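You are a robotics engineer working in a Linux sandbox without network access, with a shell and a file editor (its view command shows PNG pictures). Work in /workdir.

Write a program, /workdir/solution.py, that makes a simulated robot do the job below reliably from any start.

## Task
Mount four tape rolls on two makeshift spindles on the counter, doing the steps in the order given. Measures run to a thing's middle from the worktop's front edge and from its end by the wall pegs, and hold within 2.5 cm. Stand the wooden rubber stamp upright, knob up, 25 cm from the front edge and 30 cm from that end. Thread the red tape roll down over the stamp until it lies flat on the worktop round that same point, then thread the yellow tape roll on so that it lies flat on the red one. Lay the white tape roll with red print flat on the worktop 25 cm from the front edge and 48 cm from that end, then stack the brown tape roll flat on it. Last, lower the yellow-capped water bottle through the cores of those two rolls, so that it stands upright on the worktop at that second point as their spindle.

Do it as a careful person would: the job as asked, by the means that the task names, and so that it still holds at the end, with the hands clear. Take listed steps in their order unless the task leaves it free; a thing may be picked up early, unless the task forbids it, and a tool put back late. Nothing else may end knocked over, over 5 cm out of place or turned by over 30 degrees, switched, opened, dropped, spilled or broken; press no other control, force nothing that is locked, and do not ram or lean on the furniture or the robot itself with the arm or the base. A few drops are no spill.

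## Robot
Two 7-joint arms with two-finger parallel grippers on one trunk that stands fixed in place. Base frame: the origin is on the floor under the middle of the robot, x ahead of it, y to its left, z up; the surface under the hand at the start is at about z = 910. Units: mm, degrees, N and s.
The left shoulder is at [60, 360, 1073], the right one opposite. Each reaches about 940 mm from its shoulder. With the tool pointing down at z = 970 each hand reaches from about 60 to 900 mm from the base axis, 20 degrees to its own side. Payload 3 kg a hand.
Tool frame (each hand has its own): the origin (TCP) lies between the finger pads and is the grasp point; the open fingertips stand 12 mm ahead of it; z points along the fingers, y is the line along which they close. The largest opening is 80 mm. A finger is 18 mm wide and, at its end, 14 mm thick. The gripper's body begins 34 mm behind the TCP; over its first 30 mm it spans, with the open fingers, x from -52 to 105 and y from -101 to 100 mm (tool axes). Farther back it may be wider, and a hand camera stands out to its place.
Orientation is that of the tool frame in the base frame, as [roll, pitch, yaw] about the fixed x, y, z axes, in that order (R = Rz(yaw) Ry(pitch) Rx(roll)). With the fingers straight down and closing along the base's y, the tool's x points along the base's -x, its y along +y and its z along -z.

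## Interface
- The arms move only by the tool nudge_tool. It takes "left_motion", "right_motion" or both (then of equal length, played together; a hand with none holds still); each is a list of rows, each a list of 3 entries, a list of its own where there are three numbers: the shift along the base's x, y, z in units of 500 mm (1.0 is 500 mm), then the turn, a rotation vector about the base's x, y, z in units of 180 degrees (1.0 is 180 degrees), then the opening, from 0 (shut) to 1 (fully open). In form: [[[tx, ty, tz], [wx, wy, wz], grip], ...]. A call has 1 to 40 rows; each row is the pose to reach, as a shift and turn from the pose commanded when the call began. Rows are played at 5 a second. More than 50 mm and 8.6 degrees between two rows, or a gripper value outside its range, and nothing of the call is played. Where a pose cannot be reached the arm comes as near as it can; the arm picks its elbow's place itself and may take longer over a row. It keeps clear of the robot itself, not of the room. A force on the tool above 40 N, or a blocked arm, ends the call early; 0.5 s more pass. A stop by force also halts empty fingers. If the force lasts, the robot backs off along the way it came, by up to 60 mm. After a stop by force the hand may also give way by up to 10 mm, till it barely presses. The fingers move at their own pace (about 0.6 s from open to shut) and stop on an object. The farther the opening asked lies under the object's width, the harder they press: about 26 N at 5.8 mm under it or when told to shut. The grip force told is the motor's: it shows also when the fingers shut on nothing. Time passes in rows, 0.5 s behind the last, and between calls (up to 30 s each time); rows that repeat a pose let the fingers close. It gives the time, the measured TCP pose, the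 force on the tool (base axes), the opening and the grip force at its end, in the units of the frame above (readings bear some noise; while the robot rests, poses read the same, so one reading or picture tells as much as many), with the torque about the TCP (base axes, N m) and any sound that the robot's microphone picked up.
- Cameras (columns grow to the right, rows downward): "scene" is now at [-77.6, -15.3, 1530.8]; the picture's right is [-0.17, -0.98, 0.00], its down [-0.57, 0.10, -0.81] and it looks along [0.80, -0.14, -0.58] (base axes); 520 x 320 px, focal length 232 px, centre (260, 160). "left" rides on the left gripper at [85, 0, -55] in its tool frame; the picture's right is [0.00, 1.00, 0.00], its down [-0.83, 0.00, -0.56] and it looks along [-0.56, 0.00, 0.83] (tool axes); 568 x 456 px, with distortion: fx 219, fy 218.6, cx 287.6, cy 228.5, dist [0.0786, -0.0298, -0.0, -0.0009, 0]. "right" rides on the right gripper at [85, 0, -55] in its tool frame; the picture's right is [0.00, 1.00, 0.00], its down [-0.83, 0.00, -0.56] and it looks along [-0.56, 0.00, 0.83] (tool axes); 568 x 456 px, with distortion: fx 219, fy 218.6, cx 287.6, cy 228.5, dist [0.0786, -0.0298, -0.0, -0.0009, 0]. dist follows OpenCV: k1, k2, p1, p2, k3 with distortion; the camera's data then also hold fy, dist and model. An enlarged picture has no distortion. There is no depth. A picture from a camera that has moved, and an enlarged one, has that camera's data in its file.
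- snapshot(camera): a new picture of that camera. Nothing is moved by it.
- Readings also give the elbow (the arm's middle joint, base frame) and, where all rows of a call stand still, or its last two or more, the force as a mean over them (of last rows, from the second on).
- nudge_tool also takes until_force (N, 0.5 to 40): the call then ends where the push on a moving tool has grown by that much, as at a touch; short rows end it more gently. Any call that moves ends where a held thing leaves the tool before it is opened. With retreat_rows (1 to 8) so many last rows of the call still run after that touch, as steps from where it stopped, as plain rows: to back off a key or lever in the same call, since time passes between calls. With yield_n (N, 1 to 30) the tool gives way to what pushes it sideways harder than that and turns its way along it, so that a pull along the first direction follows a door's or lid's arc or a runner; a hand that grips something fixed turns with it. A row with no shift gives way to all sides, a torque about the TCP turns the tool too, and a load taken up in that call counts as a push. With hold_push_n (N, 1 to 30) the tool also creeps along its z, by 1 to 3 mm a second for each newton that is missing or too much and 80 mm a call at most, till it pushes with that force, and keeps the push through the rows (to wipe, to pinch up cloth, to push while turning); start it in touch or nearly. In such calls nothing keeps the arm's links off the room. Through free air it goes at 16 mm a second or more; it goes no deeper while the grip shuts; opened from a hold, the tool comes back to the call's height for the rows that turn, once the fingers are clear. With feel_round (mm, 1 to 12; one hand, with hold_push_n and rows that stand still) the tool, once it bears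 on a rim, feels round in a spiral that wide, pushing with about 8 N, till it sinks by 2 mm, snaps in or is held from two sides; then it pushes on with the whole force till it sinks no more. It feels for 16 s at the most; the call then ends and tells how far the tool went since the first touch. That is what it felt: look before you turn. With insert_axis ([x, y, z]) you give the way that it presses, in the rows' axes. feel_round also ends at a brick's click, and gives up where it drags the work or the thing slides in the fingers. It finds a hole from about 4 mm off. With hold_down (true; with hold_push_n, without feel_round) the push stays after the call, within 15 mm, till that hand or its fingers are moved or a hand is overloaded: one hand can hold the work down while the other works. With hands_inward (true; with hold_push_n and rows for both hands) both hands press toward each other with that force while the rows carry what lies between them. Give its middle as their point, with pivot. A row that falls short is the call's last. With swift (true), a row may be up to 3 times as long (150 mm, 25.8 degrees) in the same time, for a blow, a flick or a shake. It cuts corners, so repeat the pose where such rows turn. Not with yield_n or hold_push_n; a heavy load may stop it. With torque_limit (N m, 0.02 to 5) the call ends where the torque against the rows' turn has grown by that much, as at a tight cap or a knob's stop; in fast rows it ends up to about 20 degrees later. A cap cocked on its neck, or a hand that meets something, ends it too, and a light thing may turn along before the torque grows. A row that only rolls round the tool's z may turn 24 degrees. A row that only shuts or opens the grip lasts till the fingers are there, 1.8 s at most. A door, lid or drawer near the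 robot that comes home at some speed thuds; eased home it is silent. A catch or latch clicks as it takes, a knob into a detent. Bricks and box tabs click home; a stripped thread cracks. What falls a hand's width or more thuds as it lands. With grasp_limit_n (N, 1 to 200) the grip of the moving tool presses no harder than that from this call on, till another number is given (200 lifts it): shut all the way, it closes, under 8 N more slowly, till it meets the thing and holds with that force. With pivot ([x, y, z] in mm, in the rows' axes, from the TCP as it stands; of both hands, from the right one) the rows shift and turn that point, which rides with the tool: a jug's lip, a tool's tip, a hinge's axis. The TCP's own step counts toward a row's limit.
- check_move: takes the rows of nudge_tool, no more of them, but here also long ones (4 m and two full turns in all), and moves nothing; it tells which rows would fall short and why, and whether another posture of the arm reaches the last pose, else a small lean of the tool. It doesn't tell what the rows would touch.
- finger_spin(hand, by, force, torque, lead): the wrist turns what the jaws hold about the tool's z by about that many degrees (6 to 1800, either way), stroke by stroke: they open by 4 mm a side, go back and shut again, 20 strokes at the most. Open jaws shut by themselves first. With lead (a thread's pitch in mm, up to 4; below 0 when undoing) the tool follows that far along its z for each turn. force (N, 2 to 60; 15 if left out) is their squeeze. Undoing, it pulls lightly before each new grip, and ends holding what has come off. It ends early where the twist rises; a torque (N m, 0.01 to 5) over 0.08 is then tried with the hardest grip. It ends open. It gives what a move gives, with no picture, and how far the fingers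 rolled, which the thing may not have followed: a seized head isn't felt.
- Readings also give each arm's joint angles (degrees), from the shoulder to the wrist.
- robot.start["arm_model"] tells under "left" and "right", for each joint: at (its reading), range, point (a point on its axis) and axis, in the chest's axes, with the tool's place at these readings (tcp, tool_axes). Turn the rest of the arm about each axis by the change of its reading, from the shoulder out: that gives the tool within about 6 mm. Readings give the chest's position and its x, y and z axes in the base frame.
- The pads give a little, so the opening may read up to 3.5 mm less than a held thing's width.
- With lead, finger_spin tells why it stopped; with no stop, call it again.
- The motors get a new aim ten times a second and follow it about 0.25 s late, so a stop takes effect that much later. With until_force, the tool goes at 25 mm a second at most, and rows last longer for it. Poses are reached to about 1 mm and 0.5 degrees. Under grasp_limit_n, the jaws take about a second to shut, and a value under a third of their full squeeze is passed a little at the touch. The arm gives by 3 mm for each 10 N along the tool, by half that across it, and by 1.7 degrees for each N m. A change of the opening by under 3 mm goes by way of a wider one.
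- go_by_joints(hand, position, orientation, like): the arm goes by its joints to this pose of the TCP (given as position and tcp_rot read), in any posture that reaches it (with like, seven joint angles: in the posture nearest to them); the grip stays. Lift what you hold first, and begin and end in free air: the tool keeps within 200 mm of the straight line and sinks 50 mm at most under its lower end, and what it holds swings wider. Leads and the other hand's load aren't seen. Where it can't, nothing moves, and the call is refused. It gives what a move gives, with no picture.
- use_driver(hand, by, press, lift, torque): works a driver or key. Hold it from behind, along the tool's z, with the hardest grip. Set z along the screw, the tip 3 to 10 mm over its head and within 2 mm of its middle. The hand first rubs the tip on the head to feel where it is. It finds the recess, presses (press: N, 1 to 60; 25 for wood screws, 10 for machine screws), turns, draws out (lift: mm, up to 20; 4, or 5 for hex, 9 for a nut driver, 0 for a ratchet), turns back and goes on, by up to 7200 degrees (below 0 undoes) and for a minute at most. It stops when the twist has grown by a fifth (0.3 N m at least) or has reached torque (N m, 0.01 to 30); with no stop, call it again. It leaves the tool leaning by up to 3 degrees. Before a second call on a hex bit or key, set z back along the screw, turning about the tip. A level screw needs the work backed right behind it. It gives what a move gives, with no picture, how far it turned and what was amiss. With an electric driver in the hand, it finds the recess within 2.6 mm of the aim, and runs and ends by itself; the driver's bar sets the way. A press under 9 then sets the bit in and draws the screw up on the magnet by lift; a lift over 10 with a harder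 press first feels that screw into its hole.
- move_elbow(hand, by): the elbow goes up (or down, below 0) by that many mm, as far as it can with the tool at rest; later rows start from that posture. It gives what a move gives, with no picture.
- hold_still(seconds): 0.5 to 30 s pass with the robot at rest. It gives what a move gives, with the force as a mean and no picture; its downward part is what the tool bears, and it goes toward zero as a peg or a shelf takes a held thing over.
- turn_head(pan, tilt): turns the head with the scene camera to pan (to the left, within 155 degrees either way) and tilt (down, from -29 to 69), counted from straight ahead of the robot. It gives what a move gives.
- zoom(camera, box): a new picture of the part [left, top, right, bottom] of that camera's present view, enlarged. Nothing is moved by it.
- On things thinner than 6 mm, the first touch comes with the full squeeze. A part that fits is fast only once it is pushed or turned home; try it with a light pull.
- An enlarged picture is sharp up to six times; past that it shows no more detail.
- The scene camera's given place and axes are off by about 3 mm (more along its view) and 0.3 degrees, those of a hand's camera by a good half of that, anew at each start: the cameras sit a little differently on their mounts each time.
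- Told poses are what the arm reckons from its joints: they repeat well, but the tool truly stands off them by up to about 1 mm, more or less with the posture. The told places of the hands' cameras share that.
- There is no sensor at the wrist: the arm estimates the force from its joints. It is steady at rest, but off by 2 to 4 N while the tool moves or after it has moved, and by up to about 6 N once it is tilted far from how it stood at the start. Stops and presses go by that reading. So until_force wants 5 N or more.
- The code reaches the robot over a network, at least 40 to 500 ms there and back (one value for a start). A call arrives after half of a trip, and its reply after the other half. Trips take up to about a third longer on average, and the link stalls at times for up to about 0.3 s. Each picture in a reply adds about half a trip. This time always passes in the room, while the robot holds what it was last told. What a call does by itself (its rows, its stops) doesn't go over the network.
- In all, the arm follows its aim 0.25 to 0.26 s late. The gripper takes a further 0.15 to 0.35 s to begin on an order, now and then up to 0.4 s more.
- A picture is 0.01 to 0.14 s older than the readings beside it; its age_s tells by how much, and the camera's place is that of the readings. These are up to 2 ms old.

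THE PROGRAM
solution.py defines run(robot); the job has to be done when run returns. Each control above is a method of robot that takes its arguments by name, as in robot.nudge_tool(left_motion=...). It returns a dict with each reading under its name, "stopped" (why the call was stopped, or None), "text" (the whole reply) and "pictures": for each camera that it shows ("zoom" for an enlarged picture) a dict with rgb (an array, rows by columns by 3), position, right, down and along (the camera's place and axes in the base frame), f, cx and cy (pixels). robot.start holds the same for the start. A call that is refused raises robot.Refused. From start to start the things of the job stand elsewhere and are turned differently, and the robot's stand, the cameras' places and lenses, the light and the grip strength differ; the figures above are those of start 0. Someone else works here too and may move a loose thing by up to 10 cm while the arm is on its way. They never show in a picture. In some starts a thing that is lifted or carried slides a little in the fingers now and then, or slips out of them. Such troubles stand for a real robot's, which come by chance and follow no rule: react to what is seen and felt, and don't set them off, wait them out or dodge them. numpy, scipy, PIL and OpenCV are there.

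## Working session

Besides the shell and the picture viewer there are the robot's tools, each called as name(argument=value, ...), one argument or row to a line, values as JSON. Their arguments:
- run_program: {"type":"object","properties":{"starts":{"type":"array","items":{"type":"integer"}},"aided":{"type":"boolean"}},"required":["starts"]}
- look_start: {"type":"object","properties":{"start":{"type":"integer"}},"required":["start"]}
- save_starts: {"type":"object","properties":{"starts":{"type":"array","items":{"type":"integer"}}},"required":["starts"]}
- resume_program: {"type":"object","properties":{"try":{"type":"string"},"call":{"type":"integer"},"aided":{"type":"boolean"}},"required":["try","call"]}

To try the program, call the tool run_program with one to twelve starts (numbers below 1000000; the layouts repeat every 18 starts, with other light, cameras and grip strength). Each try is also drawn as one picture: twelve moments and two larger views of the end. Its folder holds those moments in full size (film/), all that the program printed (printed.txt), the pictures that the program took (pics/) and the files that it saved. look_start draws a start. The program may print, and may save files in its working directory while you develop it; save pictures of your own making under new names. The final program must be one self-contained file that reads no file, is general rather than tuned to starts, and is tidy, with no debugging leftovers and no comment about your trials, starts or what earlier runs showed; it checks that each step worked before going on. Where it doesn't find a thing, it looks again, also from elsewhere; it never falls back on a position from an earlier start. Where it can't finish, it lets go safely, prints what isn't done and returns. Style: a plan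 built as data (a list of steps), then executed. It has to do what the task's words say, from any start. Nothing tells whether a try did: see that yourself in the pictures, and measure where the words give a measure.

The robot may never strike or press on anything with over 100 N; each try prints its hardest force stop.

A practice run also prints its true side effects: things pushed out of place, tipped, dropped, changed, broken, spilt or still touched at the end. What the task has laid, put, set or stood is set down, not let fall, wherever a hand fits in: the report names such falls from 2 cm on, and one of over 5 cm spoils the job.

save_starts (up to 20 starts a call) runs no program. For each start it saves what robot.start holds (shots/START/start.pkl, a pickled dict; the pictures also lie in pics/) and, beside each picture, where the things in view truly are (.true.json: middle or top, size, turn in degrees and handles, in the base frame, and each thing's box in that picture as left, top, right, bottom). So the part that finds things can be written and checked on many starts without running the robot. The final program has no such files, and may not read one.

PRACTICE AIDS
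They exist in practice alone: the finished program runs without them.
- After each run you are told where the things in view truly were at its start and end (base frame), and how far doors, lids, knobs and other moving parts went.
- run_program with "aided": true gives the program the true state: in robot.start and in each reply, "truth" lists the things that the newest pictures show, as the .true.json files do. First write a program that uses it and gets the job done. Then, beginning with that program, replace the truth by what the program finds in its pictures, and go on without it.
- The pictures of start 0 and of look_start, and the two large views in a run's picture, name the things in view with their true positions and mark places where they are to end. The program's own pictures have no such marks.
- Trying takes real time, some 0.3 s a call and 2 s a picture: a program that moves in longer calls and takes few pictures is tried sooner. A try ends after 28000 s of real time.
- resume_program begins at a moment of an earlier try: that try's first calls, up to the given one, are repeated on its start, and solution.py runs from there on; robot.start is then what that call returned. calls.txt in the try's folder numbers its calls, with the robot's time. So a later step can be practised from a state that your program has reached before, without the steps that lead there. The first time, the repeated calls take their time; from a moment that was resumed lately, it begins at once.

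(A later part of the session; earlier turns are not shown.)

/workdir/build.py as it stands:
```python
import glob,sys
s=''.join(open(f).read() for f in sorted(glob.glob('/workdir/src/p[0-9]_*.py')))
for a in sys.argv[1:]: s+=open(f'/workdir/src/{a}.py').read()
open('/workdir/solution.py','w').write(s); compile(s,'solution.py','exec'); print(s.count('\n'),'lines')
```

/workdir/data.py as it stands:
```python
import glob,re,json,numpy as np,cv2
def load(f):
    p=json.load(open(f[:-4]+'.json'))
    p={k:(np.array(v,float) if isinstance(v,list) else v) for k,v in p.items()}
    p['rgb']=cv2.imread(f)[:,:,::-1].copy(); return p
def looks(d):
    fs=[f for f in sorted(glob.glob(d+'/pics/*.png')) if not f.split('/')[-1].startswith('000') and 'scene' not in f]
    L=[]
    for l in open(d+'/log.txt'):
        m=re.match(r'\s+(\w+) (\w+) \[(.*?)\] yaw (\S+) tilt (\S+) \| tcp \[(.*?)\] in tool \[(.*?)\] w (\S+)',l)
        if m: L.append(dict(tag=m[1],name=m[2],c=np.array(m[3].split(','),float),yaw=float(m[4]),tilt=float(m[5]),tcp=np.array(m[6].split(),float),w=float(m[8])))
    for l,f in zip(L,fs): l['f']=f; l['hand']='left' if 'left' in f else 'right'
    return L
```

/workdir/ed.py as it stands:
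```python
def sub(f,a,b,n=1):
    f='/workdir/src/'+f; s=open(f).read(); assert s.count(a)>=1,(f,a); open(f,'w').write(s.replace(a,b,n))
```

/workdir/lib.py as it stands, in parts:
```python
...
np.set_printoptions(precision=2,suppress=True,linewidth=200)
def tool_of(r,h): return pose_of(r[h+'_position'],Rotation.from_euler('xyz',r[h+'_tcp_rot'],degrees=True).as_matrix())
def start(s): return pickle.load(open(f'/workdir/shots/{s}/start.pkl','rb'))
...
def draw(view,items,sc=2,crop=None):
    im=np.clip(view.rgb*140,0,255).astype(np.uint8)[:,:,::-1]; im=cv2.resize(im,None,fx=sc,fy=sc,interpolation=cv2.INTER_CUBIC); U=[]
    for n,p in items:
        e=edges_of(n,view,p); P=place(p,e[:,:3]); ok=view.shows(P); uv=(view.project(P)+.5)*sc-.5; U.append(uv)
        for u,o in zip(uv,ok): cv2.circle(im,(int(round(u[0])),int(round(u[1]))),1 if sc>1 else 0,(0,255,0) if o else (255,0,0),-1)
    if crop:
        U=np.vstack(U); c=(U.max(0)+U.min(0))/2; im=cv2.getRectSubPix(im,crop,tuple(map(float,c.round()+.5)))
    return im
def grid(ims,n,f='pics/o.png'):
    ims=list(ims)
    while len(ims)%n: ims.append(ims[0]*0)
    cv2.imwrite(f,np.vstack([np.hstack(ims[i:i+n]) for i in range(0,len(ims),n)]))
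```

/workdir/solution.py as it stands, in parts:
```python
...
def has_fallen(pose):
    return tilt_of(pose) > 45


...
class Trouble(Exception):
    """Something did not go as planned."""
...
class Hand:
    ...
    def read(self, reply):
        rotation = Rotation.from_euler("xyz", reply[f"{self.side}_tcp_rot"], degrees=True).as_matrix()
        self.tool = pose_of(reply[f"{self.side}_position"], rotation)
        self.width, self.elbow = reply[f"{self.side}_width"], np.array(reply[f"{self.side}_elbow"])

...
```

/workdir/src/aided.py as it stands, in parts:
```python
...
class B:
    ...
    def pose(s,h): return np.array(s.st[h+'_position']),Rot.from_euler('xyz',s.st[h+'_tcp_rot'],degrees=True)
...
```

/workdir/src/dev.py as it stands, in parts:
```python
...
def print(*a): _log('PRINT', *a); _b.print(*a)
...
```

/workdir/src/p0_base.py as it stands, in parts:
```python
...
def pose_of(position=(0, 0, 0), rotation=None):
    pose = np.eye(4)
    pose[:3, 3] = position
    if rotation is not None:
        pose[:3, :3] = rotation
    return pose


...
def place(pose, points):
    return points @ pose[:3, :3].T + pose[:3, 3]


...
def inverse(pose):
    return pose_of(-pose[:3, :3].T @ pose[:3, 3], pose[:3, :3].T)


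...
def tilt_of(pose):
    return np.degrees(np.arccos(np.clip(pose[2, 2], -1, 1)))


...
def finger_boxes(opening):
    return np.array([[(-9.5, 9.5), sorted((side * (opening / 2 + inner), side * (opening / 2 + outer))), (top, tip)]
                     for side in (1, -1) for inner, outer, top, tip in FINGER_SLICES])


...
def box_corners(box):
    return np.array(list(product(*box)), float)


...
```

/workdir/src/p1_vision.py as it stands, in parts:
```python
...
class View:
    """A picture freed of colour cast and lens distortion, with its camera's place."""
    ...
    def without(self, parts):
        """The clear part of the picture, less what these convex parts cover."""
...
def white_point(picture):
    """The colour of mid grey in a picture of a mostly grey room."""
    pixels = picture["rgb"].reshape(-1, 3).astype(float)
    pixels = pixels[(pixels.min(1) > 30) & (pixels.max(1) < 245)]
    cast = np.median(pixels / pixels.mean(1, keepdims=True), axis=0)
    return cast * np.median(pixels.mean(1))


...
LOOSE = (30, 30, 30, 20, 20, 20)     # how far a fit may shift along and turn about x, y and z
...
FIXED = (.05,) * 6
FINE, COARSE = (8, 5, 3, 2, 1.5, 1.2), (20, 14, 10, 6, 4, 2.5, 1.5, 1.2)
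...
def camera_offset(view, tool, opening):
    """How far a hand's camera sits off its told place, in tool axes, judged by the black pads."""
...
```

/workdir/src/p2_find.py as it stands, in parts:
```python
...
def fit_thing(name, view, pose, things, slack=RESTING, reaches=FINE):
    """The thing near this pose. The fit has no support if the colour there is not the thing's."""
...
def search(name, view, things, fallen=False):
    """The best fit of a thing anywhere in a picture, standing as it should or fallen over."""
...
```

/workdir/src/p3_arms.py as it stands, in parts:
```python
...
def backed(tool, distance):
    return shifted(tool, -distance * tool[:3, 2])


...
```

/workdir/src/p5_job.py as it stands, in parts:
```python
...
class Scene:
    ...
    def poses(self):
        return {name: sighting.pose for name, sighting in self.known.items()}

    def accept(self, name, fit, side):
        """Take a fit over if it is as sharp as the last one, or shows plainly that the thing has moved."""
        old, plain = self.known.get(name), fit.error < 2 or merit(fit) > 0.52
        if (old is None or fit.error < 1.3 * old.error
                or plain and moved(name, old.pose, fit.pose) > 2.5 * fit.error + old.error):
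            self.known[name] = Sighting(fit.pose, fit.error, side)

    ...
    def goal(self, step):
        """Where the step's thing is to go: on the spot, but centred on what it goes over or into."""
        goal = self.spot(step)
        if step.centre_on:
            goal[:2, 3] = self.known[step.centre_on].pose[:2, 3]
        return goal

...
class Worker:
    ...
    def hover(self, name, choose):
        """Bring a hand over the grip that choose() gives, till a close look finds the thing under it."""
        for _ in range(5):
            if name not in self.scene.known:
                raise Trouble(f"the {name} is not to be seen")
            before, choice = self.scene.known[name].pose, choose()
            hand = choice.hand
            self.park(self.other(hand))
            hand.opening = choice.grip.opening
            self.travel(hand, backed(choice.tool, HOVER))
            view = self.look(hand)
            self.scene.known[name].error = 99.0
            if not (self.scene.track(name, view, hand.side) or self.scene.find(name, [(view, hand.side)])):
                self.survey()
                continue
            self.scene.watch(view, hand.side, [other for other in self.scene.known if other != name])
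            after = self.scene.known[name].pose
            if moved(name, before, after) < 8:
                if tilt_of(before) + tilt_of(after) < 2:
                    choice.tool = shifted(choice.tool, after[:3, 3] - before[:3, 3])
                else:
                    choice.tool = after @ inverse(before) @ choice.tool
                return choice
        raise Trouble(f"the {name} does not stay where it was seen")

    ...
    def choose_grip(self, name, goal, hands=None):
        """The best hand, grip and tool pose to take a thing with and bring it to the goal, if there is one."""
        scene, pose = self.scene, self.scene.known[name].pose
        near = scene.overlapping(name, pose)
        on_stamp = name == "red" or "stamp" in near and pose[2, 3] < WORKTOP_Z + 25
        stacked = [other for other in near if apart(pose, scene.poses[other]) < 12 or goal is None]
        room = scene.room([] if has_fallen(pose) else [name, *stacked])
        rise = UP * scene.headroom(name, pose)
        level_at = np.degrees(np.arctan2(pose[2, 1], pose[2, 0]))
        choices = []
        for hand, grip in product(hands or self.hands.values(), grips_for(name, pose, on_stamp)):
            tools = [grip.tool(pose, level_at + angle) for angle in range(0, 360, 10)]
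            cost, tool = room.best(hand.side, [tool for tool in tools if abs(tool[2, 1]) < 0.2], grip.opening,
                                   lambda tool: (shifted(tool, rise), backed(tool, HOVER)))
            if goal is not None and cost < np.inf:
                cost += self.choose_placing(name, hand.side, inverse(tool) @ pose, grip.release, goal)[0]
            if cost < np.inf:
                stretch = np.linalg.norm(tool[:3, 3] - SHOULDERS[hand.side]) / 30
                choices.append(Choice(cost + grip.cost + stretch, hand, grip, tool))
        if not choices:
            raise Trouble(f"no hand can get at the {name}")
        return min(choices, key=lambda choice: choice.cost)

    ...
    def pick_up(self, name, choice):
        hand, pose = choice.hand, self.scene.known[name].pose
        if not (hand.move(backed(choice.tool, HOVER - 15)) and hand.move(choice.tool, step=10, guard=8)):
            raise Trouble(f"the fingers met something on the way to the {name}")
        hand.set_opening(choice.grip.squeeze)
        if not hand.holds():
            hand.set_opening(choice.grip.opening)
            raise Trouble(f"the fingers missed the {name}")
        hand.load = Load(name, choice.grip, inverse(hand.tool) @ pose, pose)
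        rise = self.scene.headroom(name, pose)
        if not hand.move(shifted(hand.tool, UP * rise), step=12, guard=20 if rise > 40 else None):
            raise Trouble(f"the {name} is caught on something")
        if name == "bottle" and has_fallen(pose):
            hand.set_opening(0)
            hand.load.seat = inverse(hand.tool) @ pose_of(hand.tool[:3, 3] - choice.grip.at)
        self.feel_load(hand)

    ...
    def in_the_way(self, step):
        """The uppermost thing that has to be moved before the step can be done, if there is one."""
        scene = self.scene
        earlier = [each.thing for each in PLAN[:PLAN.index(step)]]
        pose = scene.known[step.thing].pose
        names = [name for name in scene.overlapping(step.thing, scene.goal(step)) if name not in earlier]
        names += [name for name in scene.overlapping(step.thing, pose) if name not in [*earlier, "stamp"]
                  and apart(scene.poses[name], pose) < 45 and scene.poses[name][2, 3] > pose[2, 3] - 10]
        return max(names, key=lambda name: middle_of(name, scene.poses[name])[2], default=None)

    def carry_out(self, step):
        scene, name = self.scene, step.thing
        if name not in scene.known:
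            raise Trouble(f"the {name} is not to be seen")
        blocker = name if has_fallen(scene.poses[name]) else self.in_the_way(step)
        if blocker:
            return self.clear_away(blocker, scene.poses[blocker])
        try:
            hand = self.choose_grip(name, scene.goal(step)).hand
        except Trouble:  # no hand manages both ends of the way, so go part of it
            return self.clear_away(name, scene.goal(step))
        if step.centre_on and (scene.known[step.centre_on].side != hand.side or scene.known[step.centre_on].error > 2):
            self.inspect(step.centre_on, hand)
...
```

```bash
cd /workdir && python3 - <<'E'
from ed import sub
sub('p5_job.py','''        if step.centre_on:
            goal[:2, 3] = self.known[step.centre_on].pose[:2, 3]
''','''        if step.centre_on:
            goal[:2, 3] = self.pose(step.centre_on)[:2, 3]
''')
sub('p5_job.py','''    def accept(self, name, fit, side):''','''    def pose(self, name):
        if name not in self.known:
            raise Trouble(f"the {name} is not to be seen")
        return self.known[name].pose

    def accept(self, name, fit, side):''')
sub('p5_job.py','''            if name not in self.scene.known:
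                raise Trouble(f"the {name} is not to be seen")
            before, choice = self.scene.known[name].pose, choose()
''','''            before, choice = self.scene.pose(name), choose()
''')
sub('p5_job.py','''        if name not in scene.known:
            raise Trouble(f"the {name} is not to be seen")
        blocker = name if has_fallen(scene.poses[name]) else''','''        blocker = name if has_fallen(scene.pose(name)) else''')
s=open('src/p5_job.py').read()
for a,b in (('after = self.scene.known[name].pose','after = self.scene.pose(name)'),('scene, pose = self.scene, self.scene.known[name].pose','scene, pose = self.scene, self.scene.pose(name)'),('hand, pose = choice.hand, self.scene.known[name].pose','hand, pose = choice.hand, self.scene.pose(name)'),('pose = scene.known[step.thing].pose','pose = scene.pose(step.thing)')):
    assert s.count(a)==1,a; s=s.replace(a,b)
open('src/p5_job.py','w').write(s)
E
python3 build.py; awk 'length>120{print FILENAME":"FNR": "length}' solution.py; python3 -c "import solution"; grep -n -i -E "open\(|pickle|truth|debug|trial|start [0-9]|earlier run|_log|print\(" solution.py; cp solution.py final_v2.py
```

```text
1429 lines
1391:                    print(f"Trouble: {trouble}.")
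1415:            print(f"Trouble: {trouble}.")
1427:        print(f"Trouble: {trouble}.")
1429:    print("Not done: " + "; ".join(undone) + "." if undone else "All steps are done.")
```

run_program(
  starts=[3600,3601,3602,3603,3604,3605,3606,3607,3608],
)

```text
start 3600: the program ran to its end; ended at 197 s after 131 calls; force stops 0; side effects: none; picture: runs/032_start3600/film.png
truly, at the start (base frame, mm): rubber stamp middle [742.0, 121.0, 949.0], turned -180.0 degrees; service counter worktop top [788.0, -750.0, 910.0], turned -90.0 degrees; tape roll middle [601.0, 244.0, 935.0], turned -55.0 degrees; tape roll middle [770.0, 249.0, 935.0], turned -61.0 degrees; tape roll middle [570.0, -218.0, 935.0], turned 180.0 degrees; tape roll middle [770.0, -278.0, 935.0], turned 51.0 degrees; water bottle middle [830.0, -156.0, 1016.0], turned -180.0 degrees; lid middle [830.0, -156.0, 1120.0], turned -180.0 degrees
truly, at the end (base frame, mm): service counter worktop top [788.0, -750.0, 910.0], turned -90.0 degrees; tape roll middle [729.0, 48.0, 935.0], turned -58.0 degrees; tape roll middle [729.0, 49.0, 985.0], turned -77.0 degrees; tape roll middle [729.0, -130.0, 935.0], turned 179.0 degrees; tape roll middle [730.0, -130.0, 985.0], turned 31.0 degrees; water bottle middle [729.0, -129.0, 1016.0], turned -172.0 degrees; lid middle [729.0, -129.0, 1120.0], turned -172.0 degrees; microfibre cloth middle [629.0, -702.0, 913.0], its own corners [[501.0, -561.0, 913.0], [488.0, -820.0, 913.0], [750.0, -837.0, 913.0], [763.0, -577.0, 913.0]], 100% lying open
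truly, parts that move: kitchen scale tare button slides from 0 (shut) to 2 (open) mm: -0 at the start, -0 to -0 on the way, -0 at the end; second socket switch turns from -7 (shut) to 7 (open) degrees: 7 at the start, 7 to 7 on the way, 7 at the end; top left service counter drawer slides from 0 (shut) to 475 (open) mm: 0 at the start, 0 to 0 on the way, 0 at the end; second left service counter drawer slides from 0 (shut) to 475 (open) mm: 0 at the start, 0 to 0 on the way, 0 at the end; socket switch turns from -7 (shut) to 7 (open) degrees: -7 at the start, -7 to -7 on the way, -7 at the end
All steps are done.

start 3601: the program ran to its end; ended at 231 s after 132 calls; force stops 0; side effects: none; picture: runs/032_start3601/film.png
truly, at the start (base frame, mm): rubber stamp middle [573.0, 77.0, 949.0], turned -180.0 degrees; service counter worktop top [838.0, -800.0, 910.0], turned -90.0 degrees; tape roll middle [704.0, 120.0, 935.0], turned 180.0 degrees; tape roll middle [843.0, 161.0, 935.0], turned -138.0 degrees; tape roll middle [657.0, -350.0, 935.0], turned -116.0 degrees; tape roll middle [851.0, -380.0, 935.0], turned -77.0 degrees; water bottle middle [934.0, -250.0, 1016.0], turned -180.0 degrees; lid middle [934.0, -250.0, 1120.0], turned -180.0 degrees
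truly, at the end (base frame, mm): service counter worktop top [838.0, -800.0, 910.0], turned -90.0 degrees; tape roll middle [777.0, 0.0, 935.0], turned 100.0 degrees; tape roll middle [777.0, 1.0, 985.0], turned -145.0 degrees; tape roll middle [777.0, -178.0, 935.0], turned -96.0 degrees; tape roll middle [776.0, -178.0, 985.0], turned -88.0 degrees; water bottle middle [777.0, -177.0, 1016.0], turned -172.0 degrees; lid middle [777.0, -177.0, 1120.0], turned -172.0 degrees
truly, parts that move: top left service counter drawer slides from 0 (shut) to 475 (open) mm: 0 at the start, 0 to 0 on the way, 0 at the end; kitchen scale tare button slides from 0 (shut) to 2 (open) mm: -0 at the start, -0 to -0 on the way, -0 at the end; second left service counter drawer slides from 0 (shut) to 475 (open) mm: 0 at the start, 0 to 0 on the way, 0 at the end; socket switch turns from -7 (shut) to 7 (open) degrees: -7 at the start, -7 to -7 on the way, -7 at the end; second socket switch turns from -7 (shut) to 7 (open) degrees: 7 at the start, 7 to 7 on the way, 7 at the end
All steps are done.

start 3602: the program ran to its end; ended at 296 s after 185 calls; force stops 0; side effects: none; picture: runs/032_start3602/film.png
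truly, at the start (base frame, mm): rubber stamp middle [619.0, -4.0, 949.0], turned -180.0 degrees; service counter worktop top [788.0, -750.0, 910.0], turned -90.0 degrees; tape roll middle [590.0, 192.0, 935.0], turned 15.0 degrees; tape roll middle [740.0, 206.0, 935.0], turned -108.0 degrees; tape roll middle [625.0, -209.0, 935.0], turned -7.0 degrees; tape roll middle [780.0, -281.0, 935.0], turned 180.0 degrees; water bottle middle [853.0, -158.0, 1016.0], turned 48.0 degrees; lid middle [853.0, -158.0, 1120.0], turned 48.0 degrees; kitchen scale tare button middle [842.0, 11.0, 929.0], slid to -0.0 (shut 0.0, open 2.0)
truly, at the end (base frame, mm): service counter worktop top [788.0, -750.0, 910.0], turned -90.0 degrees; tape roll middle [727.0, 51.0, 935.0], turned 17.0 degrees; tape roll middle [727.0, 52.0, 985.0], turned -116.0 degrees; tape roll middle [726.0, -129.0, 935.0], turned -6.0 degrees; tape roll middle [726.0, -129.0, 985.0], turned 165.0 degrees; water bottle middle [726.0, -130.0, 1016.0], turned 59.0 degrees; lid middle [726.0, -130.0, 1120.0], turned 59.0 degrees; microfibre cloth middle [629.0, -702.0, 913.0], its own corners [[501.0, -561.0, 913.0], [488.0, -820.0, 913.0], [750.0, -837.0, 913.0], [763.0, -577.0, 913.0]], 100% lying open
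truly, parts that move: kitchen scale tare button slides from 0 (shut) to 2 (open) mm: -0 at the start, -0 to -0 on the way, -0 at the end; second socket switch turns from -7 (shut) to 7 (open) degrees: 7 at the start, 7 to 7 on the way, 7 at the end; socket switch turns from -7 (shut) to 7 (open) degrees: -7 at the start, -7 to -7 on the way, -7 at the end; top left service counter drawer slides from 0 (shut) to 475 (open) mm: 0 at the start, 0 to 0 on the way, 0 at the end; second left service counter drawer slides from 0 (shut) to 475 (open) mm: 0 at the start, 0 to 0 on the way, 0 at the end; third left service counter drawer slides from 0 (shut) to 475 (open) mm: 0 at the start, 0 to 0 on the way, 0 at the end
Trouble: the stamp slipped from the fingers.
All steps are done.

start 3603: the program ran to its end; ended at 236 s after 136 calls; force stops 0; side effects: none; picture: runs/032_start3603/film.png
truly, at the start (base frame, mm): rubber stamp middle [704.0, -161.0, 949.0], turned -180.0 degrees; service counter worktop top [788.0, -800.0, 910.0], turned -90.0 degrees; tape roll middle [669.0, 146.0, 935.0], turned 137.0 degrees; tape roll middle [803.0, 150.0, 935.0], turned 180.0 degrees; tape roll middle [695.0, -333.0, 935.0], turned -22.0 degrees; tape roll middle [833.0, -367.0, 935.0], turned 180.0 degrees; water bottle middle [861.0, -268.0, 1016.0], turned 3.0 degrees; lid middle [861.0, -268.0, 1120.0], turned 3.0 degrees
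truly, at the end (base frame, mm): service counter worktop top [788.0, -800.0, 910.0], turned -90.0 degrees; tape roll middle [730.0, 0.0, 935.0], turned 121.0 degrees; tape roll middle [730.0, 0.0, 985.0], turned -176.0 degrees; tape roll middle [729.0, -180.0, 935.0], turned -3.0 degrees; tape roll middle [729.0, -180.0, 985.0], turned 139.0 degrees; water bottle middle [727.0, -182.0, 1016.0], turned 9.0 degrees; lid middle [727.0, -182.0, 1120.0], turned 9.0 degrees
truly, parts that move: kitchen scale tare button slides from 0 (shut) to 2 (open) mm: -0 at the start, -0 to -0 on the way, -0 at the end; top left service counter drawer slides from 0 (shut) to 475 (open) mm: 0 at the start, 0 to 0 on the way, 0 at the end; second left service counter drawer slides from 0 (shut) to 475 (open) mm: 0 at the start, 0 to 0 on the way, 0 at the end; socket switch turns from -7 (shut) to 7 (open) degrees: -7 at the start, -7 to -7 on the way, -7 at the end; second socket switch turns from -7 (shut) to 7 (open) degrees: 7 at the start, 7 to 7 on the way, 7 at the end
All steps are done.

start 3604: the program ran to its end; ended at 208 s after 136 calls; force stops 0; side effects: none; picture: runs/032_start3604/film.png
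truly, at the start (base frame, mm): rubber stamp middle [567.0, -78.0, 949.0], turned -180.0 degrees; service counter worktop top [788.0, -750.0, 910.0], turned -90.0 degrees; tape roll middle [637.0, 230.0, 935.0], turned -46.0 degrees; tape roll middle [786.0, 216.0, 935.0], turned 106.0 degrees; tape roll middle [658.0, -295.0, 935.0], turned -47.0 degrees; tape roll middle [827.0, -359.0, 935.0], turned -104.0 degrees; water bottle middle [863.0, -233.0, 1016.0], turned -96.0 degrees; lid middle [863.0, -233.0, 1120.0], turned -96.0 degrees; top left service counter drawer middle [725.0, 21.0, 778.0], slid to 0.0 (shut 0.0, open 475.0); kitchen scale tare button middle [890.0, -25.0, 929.0], slid to -0.0 (shut 0.0, open 2.0)
truly, at the end (base frame, mm): service counter worktop top [788.0, -750.0, 910.0], turned -90.0 degrees; tape roll middle [728.0, 48.0, 935.0], turned -62.0 degrees; tape roll middle [727.0, 48.0, 985.0], turned 108.0 degrees; tape roll middle [728.0, -131.0, 935.0], turned -34.0 degrees; tape roll middle [727.0, -131.0, 985.0], turned -108.0 degrees; water bottle middle [728.0, -131.0, 1016.0], turned -90.0 degrees; lid middle [728.0, -131.0, 1120.0], turned -90.0 degrees; microfibre cloth middle [629.0, -702.0, 913.0], its own corners [[501.0, -561.0, 913.0], [488.0, -820.0, 913.0], [750.0, -837.0, 913.0], [763.0, -577.0, 913.0]], 100% lying open
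truly, parts that move: top left service counter drawer slides from 0 (shut) to 475 (open) mm: 0 at the start, 0 to 0 on the way, 0 at the end; kitchen scale tare button slides from 0 (shut) to 2 (open) mm: -0 at the start, -0 to -0 on the way, -0 at the end; second left service counter drawer slides from 0 (shut) to 475 (open) mm: 0 at the start, 0 to 0 on the way, 0 at the end; socket switch turns from -7 (shut) to 7 (open) degrees: -7 at the start, -7 to -7 on the way, -7 at the end; second socket switch turns from -7 (shut) to 7 (open) degrees: 7 at the start, 7 to 7 on the way, 7 at the end
All steps are done.

start 3605: the program ran to its end; ended at 225 s after 131 calls; force stops 0; side effects: none; picture: runs/032_start3605/film.png
truly, at the start (base frame, mm): rubber stamp middle [571.0, 20.0, 949.0], turned -180.0 degrees; service counter worktop top [788.0, -800.0, 910.0], turned -90.0 degrees; tape roll middle [607.0, 194.0, 935.0], turned -95.0 degrees; tape roll middle [787.0, 183.0, 935.0], turned 176.0 degrees; tape roll middle [610.0, -326.0, 935.0], turned -95.0 degrees; tape roll middle [773.0, -373.0, 935.0], turned -164.0 degrees; water bottle middle [834.0, -209.0, 1016.0], turned -170.0 degrees; lid middle [834.0, -209.0, 1120.0], turned -170.0 degrees
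truly, at the end (base frame, mm): service counter worktop top [788.0, -800.0, 910.0], turned -90.0 degrees; tape roll middle [717.0, 5.0, 935.0], turned -103.0 degrees; tape roll middle [716.0, 6.0, 985.0], turned 177.0 degrees; tape roll middle [729.0, -180.0, 935.0], turned -108.0 degrees; tape roll middle [728.0, -179.0, 985.0], turned -170.0 degrees; water bottle middle [729.0, -180.0, 1016.0], turned -164.0 degrees; lid middle [729.0, -180.0, 1120.0], turned -164.0 degrees
truly, parts that move: kitchen scale tare button slides from 0 (shut) to 2 (open) mm: -0 at the start, -0 to -0 on the way, -0 at the end; second socket switch turns from -7 (shut) to 7 (open) degrees: 7 at the start, 7 to 7 on the way, 7 at the end; socket switch turns from -7 (shut) to 7 (open) degrees: -7 at the start, -7 to -7 on the way, -7 at the end; top left service counter drawer slides from 0 (shut) to 475 (open) mm: 0 at the start, 0 to 0 on the way, 0 at the end; second left service counter drawer slides from 0 (shut) to 475 (open) mm: 0 at the start, 0 to 0 on the way, 0 at the end
All steps are done.

start 3606: the program ran to its end; ended at 187 s after 131 calls; force stops 0; side effects: none; picture: runs/032_start3606/film.png
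truly, at the start (base frame, mm): rubber stamp middle [524.0, -45.0, 949.0], turned 180.0 degrees; service counter worktop top [788.0, -700.0, 910.0], turned -90.0 degrees; tape roll middle [600.0, 181.0, 935.0], turned 180.0 degrees; tape roll middle [789.0, 231.0, 935.0], turned -23.0 degrees; tape roll middle [624.0, -237.0, 935.0], turned -155.0 degrees; tape roll middle [780.0, -307.0, 935.0], turned 180.0 degrees; water bottle middle [852.0, -191.0, 1016.0], turned -119.0 degrees; lid middle [852.0, -191.0, 1120.0], turned -119.0 degrees; kitchen scale tare button middle [842.0, -14.0, 929.0], slid to -0.0 (shut 0.0, open 2.0)
truly, at the end (base frame, mm): service counter worktop top [788.0, -700.0, 910.0], turned -90.0 degrees; tape roll middle [730.0, 99.0, 935.0], turned -178.0 degrees; tape roll middle [729.0, 99.0, 985.0], turned 5.0 degrees; tape roll middle [731.0, -78.0, 935.0], turned -147.0 degrees; tape roll middle [730.0, -78.0, 985.0], turned -158.0 degrees; water bottle middle [729.0, -77.0, 1016.0], turned -111.0 degrees; microfibre cloth middle [629.0, -652.0, 913.0], its own corners [[500.0, -511.0, 913.0], [487.0, -771.0, 913.0], [750.0, -787.0, 913.0], [763.0, -527.0, 913.0]], 100% lying open; lid middle [729.0, -77.0, 1120.0], turned -111.0 degrees
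truly, parts that move: kitchen scale tare button slides from 0 (shut) to 2 (open) mm: -0 at the start, -0 to -0 on the way, -0 at the end; top left service counter drawer slides from 0 (shut) to 475 (open) mm: 0 at the start, 0 to 0 on the way, 0 at the end; second left service counter drawer slides from 0 (shut) to 475 (open) mm: 0 at the start, 0 to 0 on the way, 0 at the end; socket switch turns from -7 (shut) to 7 (open) degrees: -7 at the start, -7 to -7 on the way, -7 at the end; second socket switch turns from -7 (shut) to 7 (open) degrees: 7 at the start, 7 to 7 on the way, 7 at the end
All steps are done.

start 3607: the program ran to its end; ended at 219 s after 135 calls; force stops 0; side effects: none; picture: runs/032_start3607/film.png
truly, at the start (base frame, mm): rubber stamp middle [646.0, -92.0, 949.0], turned -180.0 degrees; service counter worktop top [788.0, -750.0, 910.0], turned -90.0 degrees; tape roll middle [601.0, 170.0, 935.0], turned -175.0 degrees; tape roll middle [750.0, 166.0, 935.0], turned 180.0 degrees; tape roll middle [570.0, -264.0, 935.0], turned 38.0 degrees; tape roll middle [746.0, -334.0, 935.0], turned 87.0 degrees; water bottle middle [875.0, -173.0, 1016.0], turned 150.0 degrees; lid middle [875.0, -173.0, 1120.0], turned 150.0 degrees
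truly, at the end (base frame, mm): service counter worktop top [788.0, -750.0, 910.0], turned -90.0 degrees; tape roll middle [730.0, 50.0, 935.0], turned -174.0 degrees; tape roll middle [730.0, 49.0, 985.0], turned -170.0 degrees; tape roll middle [729.0, -129.0, 935.0], turned 41.0 degrees; tape roll middle [728.0, -129.0, 985.0], turned 104.0 degrees; water bottle middle [726.0, -129.0, 1016.0], turned 154.0 degrees; lid middle [726.0, -129.0, 1120.0], turned 154.0 degrees; microfibre cloth middle [629.0, -702.0, 913.0], its own corners [[501.0, -561.0, 913.0], [488.0, -820.0, 913.0], [750.0, -837.0, 913.0], [763.0, -577.0, 913.0]], 100% lying open
truly, parts that move: kitchen scale tare button slides from 0 (shut) to 2 (open) mm: -0 at the start, -0 to -0 on the way, -0 at the end; second socket switch turns from -7 (shut) to 7 (open) degrees: 7 at the start, 7 to 7 on the way, 7 at the end; top left service counter drawer slides from 0 (shut) to 475 (open) mm: 0 at the start, 0 to 0 on the way, 0 at the end; second left service counter drawer slides from 0 (shut) to 475 (open) mm: 0 at the start, 0 to 0 on the way, 0 at the end; socket switch turns from -7 (shut) to 7 (open) degrees: -7 at the start, -7 to -7 on the way, -7 at the end
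All steps are done.

start 3608: the program ran to its end; ended at 222 s after 135 calls; force stops 0; side effects: none; picture: runs/032_start3608/film.png
truly, at the start (base frame, mm): rubber stamp middle [561.0, -193.0, 949.0], turned -180.0 degrees; service counter worktop top [838.0, -800.0, 910.0], turned -90.0 degrees; tape roll middle [643.0, 119.0, 935.0], turned 34.0 degrees; tape roll middle [833.0, 167.0, 935.0], turned 130.0 degrees; tape roll middle [650.0, -313.0, 935.0], turned 180.0 degrees; tape roll middle [804.0, -344.0, 935.0], turned -91.0 degrees; water bottle middle [922.0, -227.0, 1016.0], turned 6.0 degrees; lid middle [922.0, -227.0, 1120.0], turned 6.0 degrees; kitchen scale tare button middle [923.0, -75.0, 929.0], slid to -0.0 (shut 0.0, open 2.0)
truly, at the end (base frame, mm): service counter worktop top [838.0, -800.0, 910.0], turned -90.0 degrees; tape roll middle [779.0, 0.0, 935.0], turned -43.0 degrees; tape roll middle [780.0, -1.0, 985.0], turned 83.0 degrees; tape roll middle [778.0, -179.0, 935.0], turned -166.0 degrees; tape roll middle [778.0, -179.0, 985.0], turned -97.0 degrees; water bottle middle [779.0, -177.0, 1016.0], turned 9.0 degrees; lid middle [779.0, -177.0, 1120.0], turned 9.0 degrees
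truly, parts that move: kitchen scale tare button slides from 0 (shut) to 2 (open) mm: -0 at the start, -0 to -0 on the way, -0 at the end; top left service counter drawer slides from 0 (shut) to 475 (open) mm: 0 at the start, 0 to 0 on the way, 0 at the end; second left service counter drawer slides from 0 (shut) to 475 (open) mm: 0 at the start, 0 to 0 on the way, 0 at the end; socket switch turns from -7 (shut) to 7 (open) degrees: -7 at the start, -7 to -7 on the way, -7 at the end; second socket switch turns from -7 (shut) to 7 (open) degrees: 7 at the start, 7 to 7 on the way, 7 at the end
All steps are done.
```

```bash
cd /workdir && cat > mp.py <<'E'
from lib import *
ims=[]
for a in sys.argv[1:]:
    d,lo,hi=a.split(':')
    for f in sorted(glob.glob(f'runs/{d}/pics/*.png')):
        n=int(f.split('/')[-1].split('_')[0])
        if int(lo)<=n<=int(hi):
            j=json.load(open(f[:-3]+'json'))
            if j['position'][2]>1180: continue
            im=cv2.imread(f)[60:400,114:454].copy(); im=cv2.resize(im,(260,260),interpolation=cv2.INTER_AREA); cv2.putText(im,d[9:]+' '+str(n),(5,18),0,.55,(255,255,0),2); ims.append(im)
grid(ims,6)
E
python3 mp.py 032_start3605:12:42 032_start3602:12:75; sed -n 14,30p runs/032_start3605/calls.txt | cut -c1-150
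```

```text
14 27.9 s nudge_tool
15 31.1 s nudge_tool
16 33.0 s nudge_tool
17 34.6 s nudge_tool
18 35.0 s snapshot
19 37.9 s nudge_tool
20 38.2 s snapshot
21 38.7 s snapshot
22 40.2 s nudge_tool
23 42.0 s nudge_tool
24 44.8 s nudge_tool
25 46.6 s nudge_tool
26 48.6 s nudge_tool
27 48.9 s snapshot
28 52.7 s nudge_tool
29 53.0 s snapshot
30 54.4 s nudge_tool
```

View /workdir/pics/o.png

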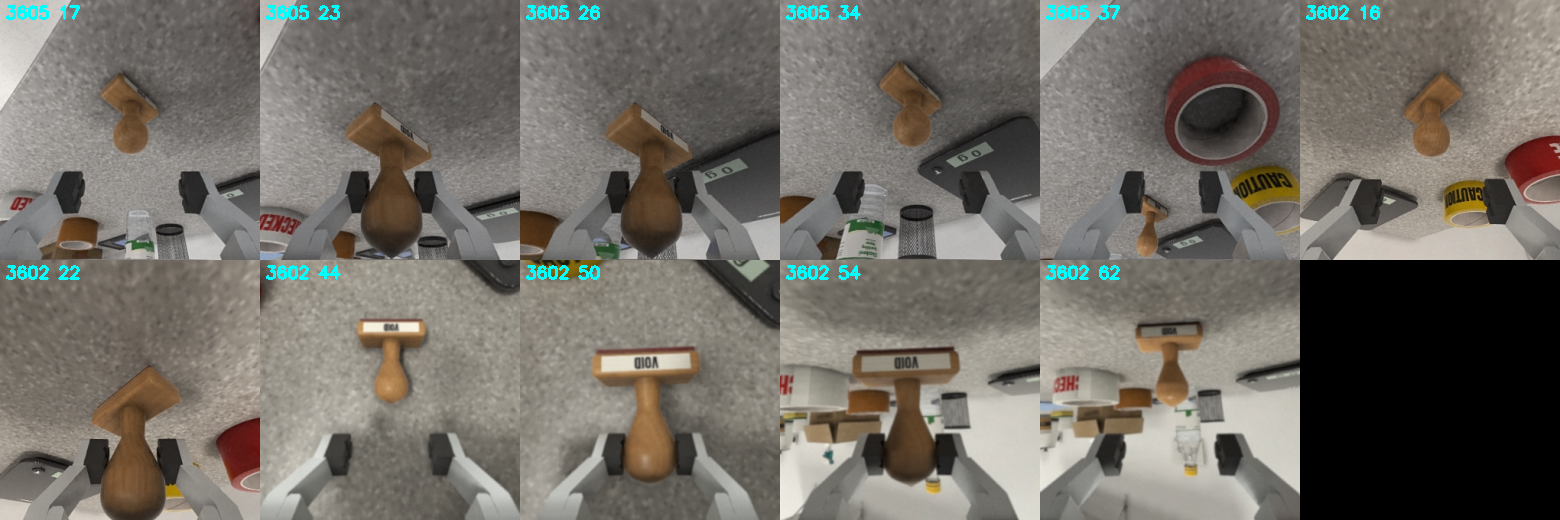

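```bash
cd /workdir && cat > t_3605.py <<'E'
from lib import *
import data
st=start(5); p0=st['pictures']['left']; T0=tool_of(st,'left')
def cam(p): return pose_of(p['position'],np.array([p['right'],p['down'],p['along']]).T)
C=inverse(cam(p0))@T0
d='runs/032_start3605/pics/'; q=data.load(d+'000_left.png'); wp=white_point(q); off=camera_offset(View(q,wp),cam(q)@C,80); print(off)
def V(n,w):
    p=data.load(glob.glob(d+'%03d_*.png'%n)[0]); T=cam(p)@C; v=View(p,wp,T[:3,:3]@off); v.clear=v.without([place(T,box_corners(b)) for b in [*finger_boxes(w),[(-23,23),(-104,104),(-60,-34)]]]); return v,T
v,T=V(17,60); f=search('stamp',v,{}); print(17,T[:3,3],180-tilt_of(T),f.pose[:3,3],f.support)
G=backed(T,-70); seat=inverse(G)@f.pose; ims=[]
for n in (23,26):
    v,T=V(n,25); a=fit_thing('stamp',v,T@seat,{},FIXED); b=max((fit_thing('stamp',v,T@seat,{},LOOSE,r) for r in (FINE,COARSE)),key=merit)
    print(n,T[:3,3],'lean %.1f'%(180-tilt_of(T)),'fixed',a.pose[:3,3],'%.2f'%a.support,'loose',b.pose[:3,3],'t%.1f %.2f'%(tilt_of(b.pose),b.support))
    ims+=[draw(v,[('stamp',a.pose)],2,(400,500)),draw(v,[('stamp',b.pose)],2,(400,500))]
v,T=V(34,60); f=search('stamp',v,{}); print(34,T[:3,3],180-tilt_of(T),backed(T,-70)[:3,3],f.pose[:3,3],f.support)
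grid(ims,4)
E
python3 t_3605.py
```

```text
[-0.07  1.61 -3.08]
17 [ 563.56   30.07 1028.92] 9.62012350465892 [571.85  20.89 910.11] 0.8165137614678899
23 [572.89  21.18 991.44] lean 10.2 fixed [572.92  19.5  941.66] 0.41 loose [576.35  13.58 937.7 ] t10.4 0.53
26 [729.32   0.63 992.2 ] lean 10.2 fixed [729.46  -0.92 942.42] 0.52 loose [731.74  -5.52 940.01] t8.5 0.52
34 [ 720.39    8.6  1026.07] 9.904774345493877 [729.49   0.74 957.12] [720.63   9.01 910.09] 0.822429906542056
```

View /workdir/pics/o.png

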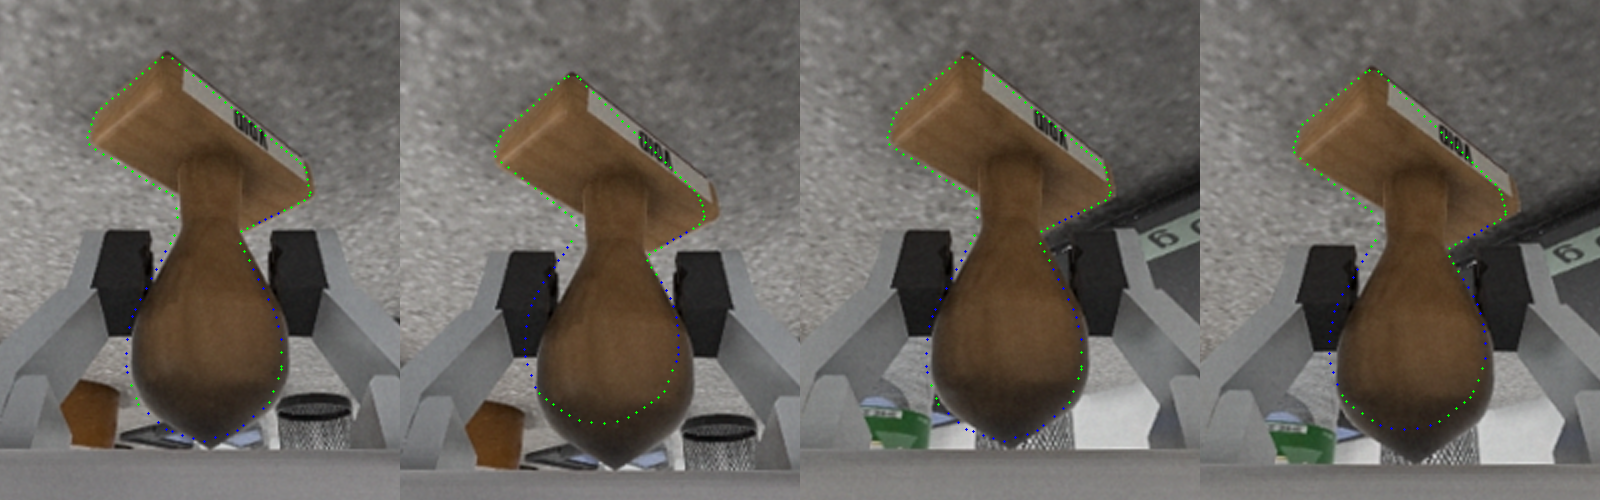

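```bash
cd /workdir && cmp solution.py final_v2.py && echo same && wc -l solution.py && ls runs | tail -30 && cat chk.py
```

```text
same
1429 solution.py
029_start118
029_start119
029_start120
029_start121
029_start122
029_start123
029_start124
029_start125
030_start1007
030_start123456
030_start15002
030_start2345
030_start250001
030_start377777
030_start40404
030_start512348
030_start700013
030_start7771
030_start88123
030_start999983
031_start250001
032_start3600
032_start3601
032_start3602
032_start3603
032_start3604
032_start3605
032_start3606
032_start3607
032_start3608
# montage: the last close picture into the first stack, per run
from lib import *
import data
ims=[]
for d in sys.argv[1:]:
    best=None
    for f in sorted(glob.glob(d+'/pics/*.png'),key=lambda f:int(f.split('/')[-1].split('_')[0])):
        if 'left' not in f: continue
        p=data.load(f)
        if not 1100<p['position'][2]<1165 or p['along'][2]>-.7: continue
        v=View(p,white_point(p)); m=v.coloured((60,110,.3)); m[330:]=0; m[:,:170]=0; m[:,400:]=0
        if m.sum()>2000: best=(f,p,np.mean(np.nonzero(m),1))
    if best is None: print('none',d); continue
    im=cv2.getRectSubPix(np.ascontiguousarray(best[1]['rgb'][:,:,::-1]),(260,260),(float(best[2][1]),float(best[2][0])))
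    cv2.putText(im,d.split('_')[-1],(5,20),0,.6,(255,255,0),2); ims.append(im)
grid(ims,6)
```

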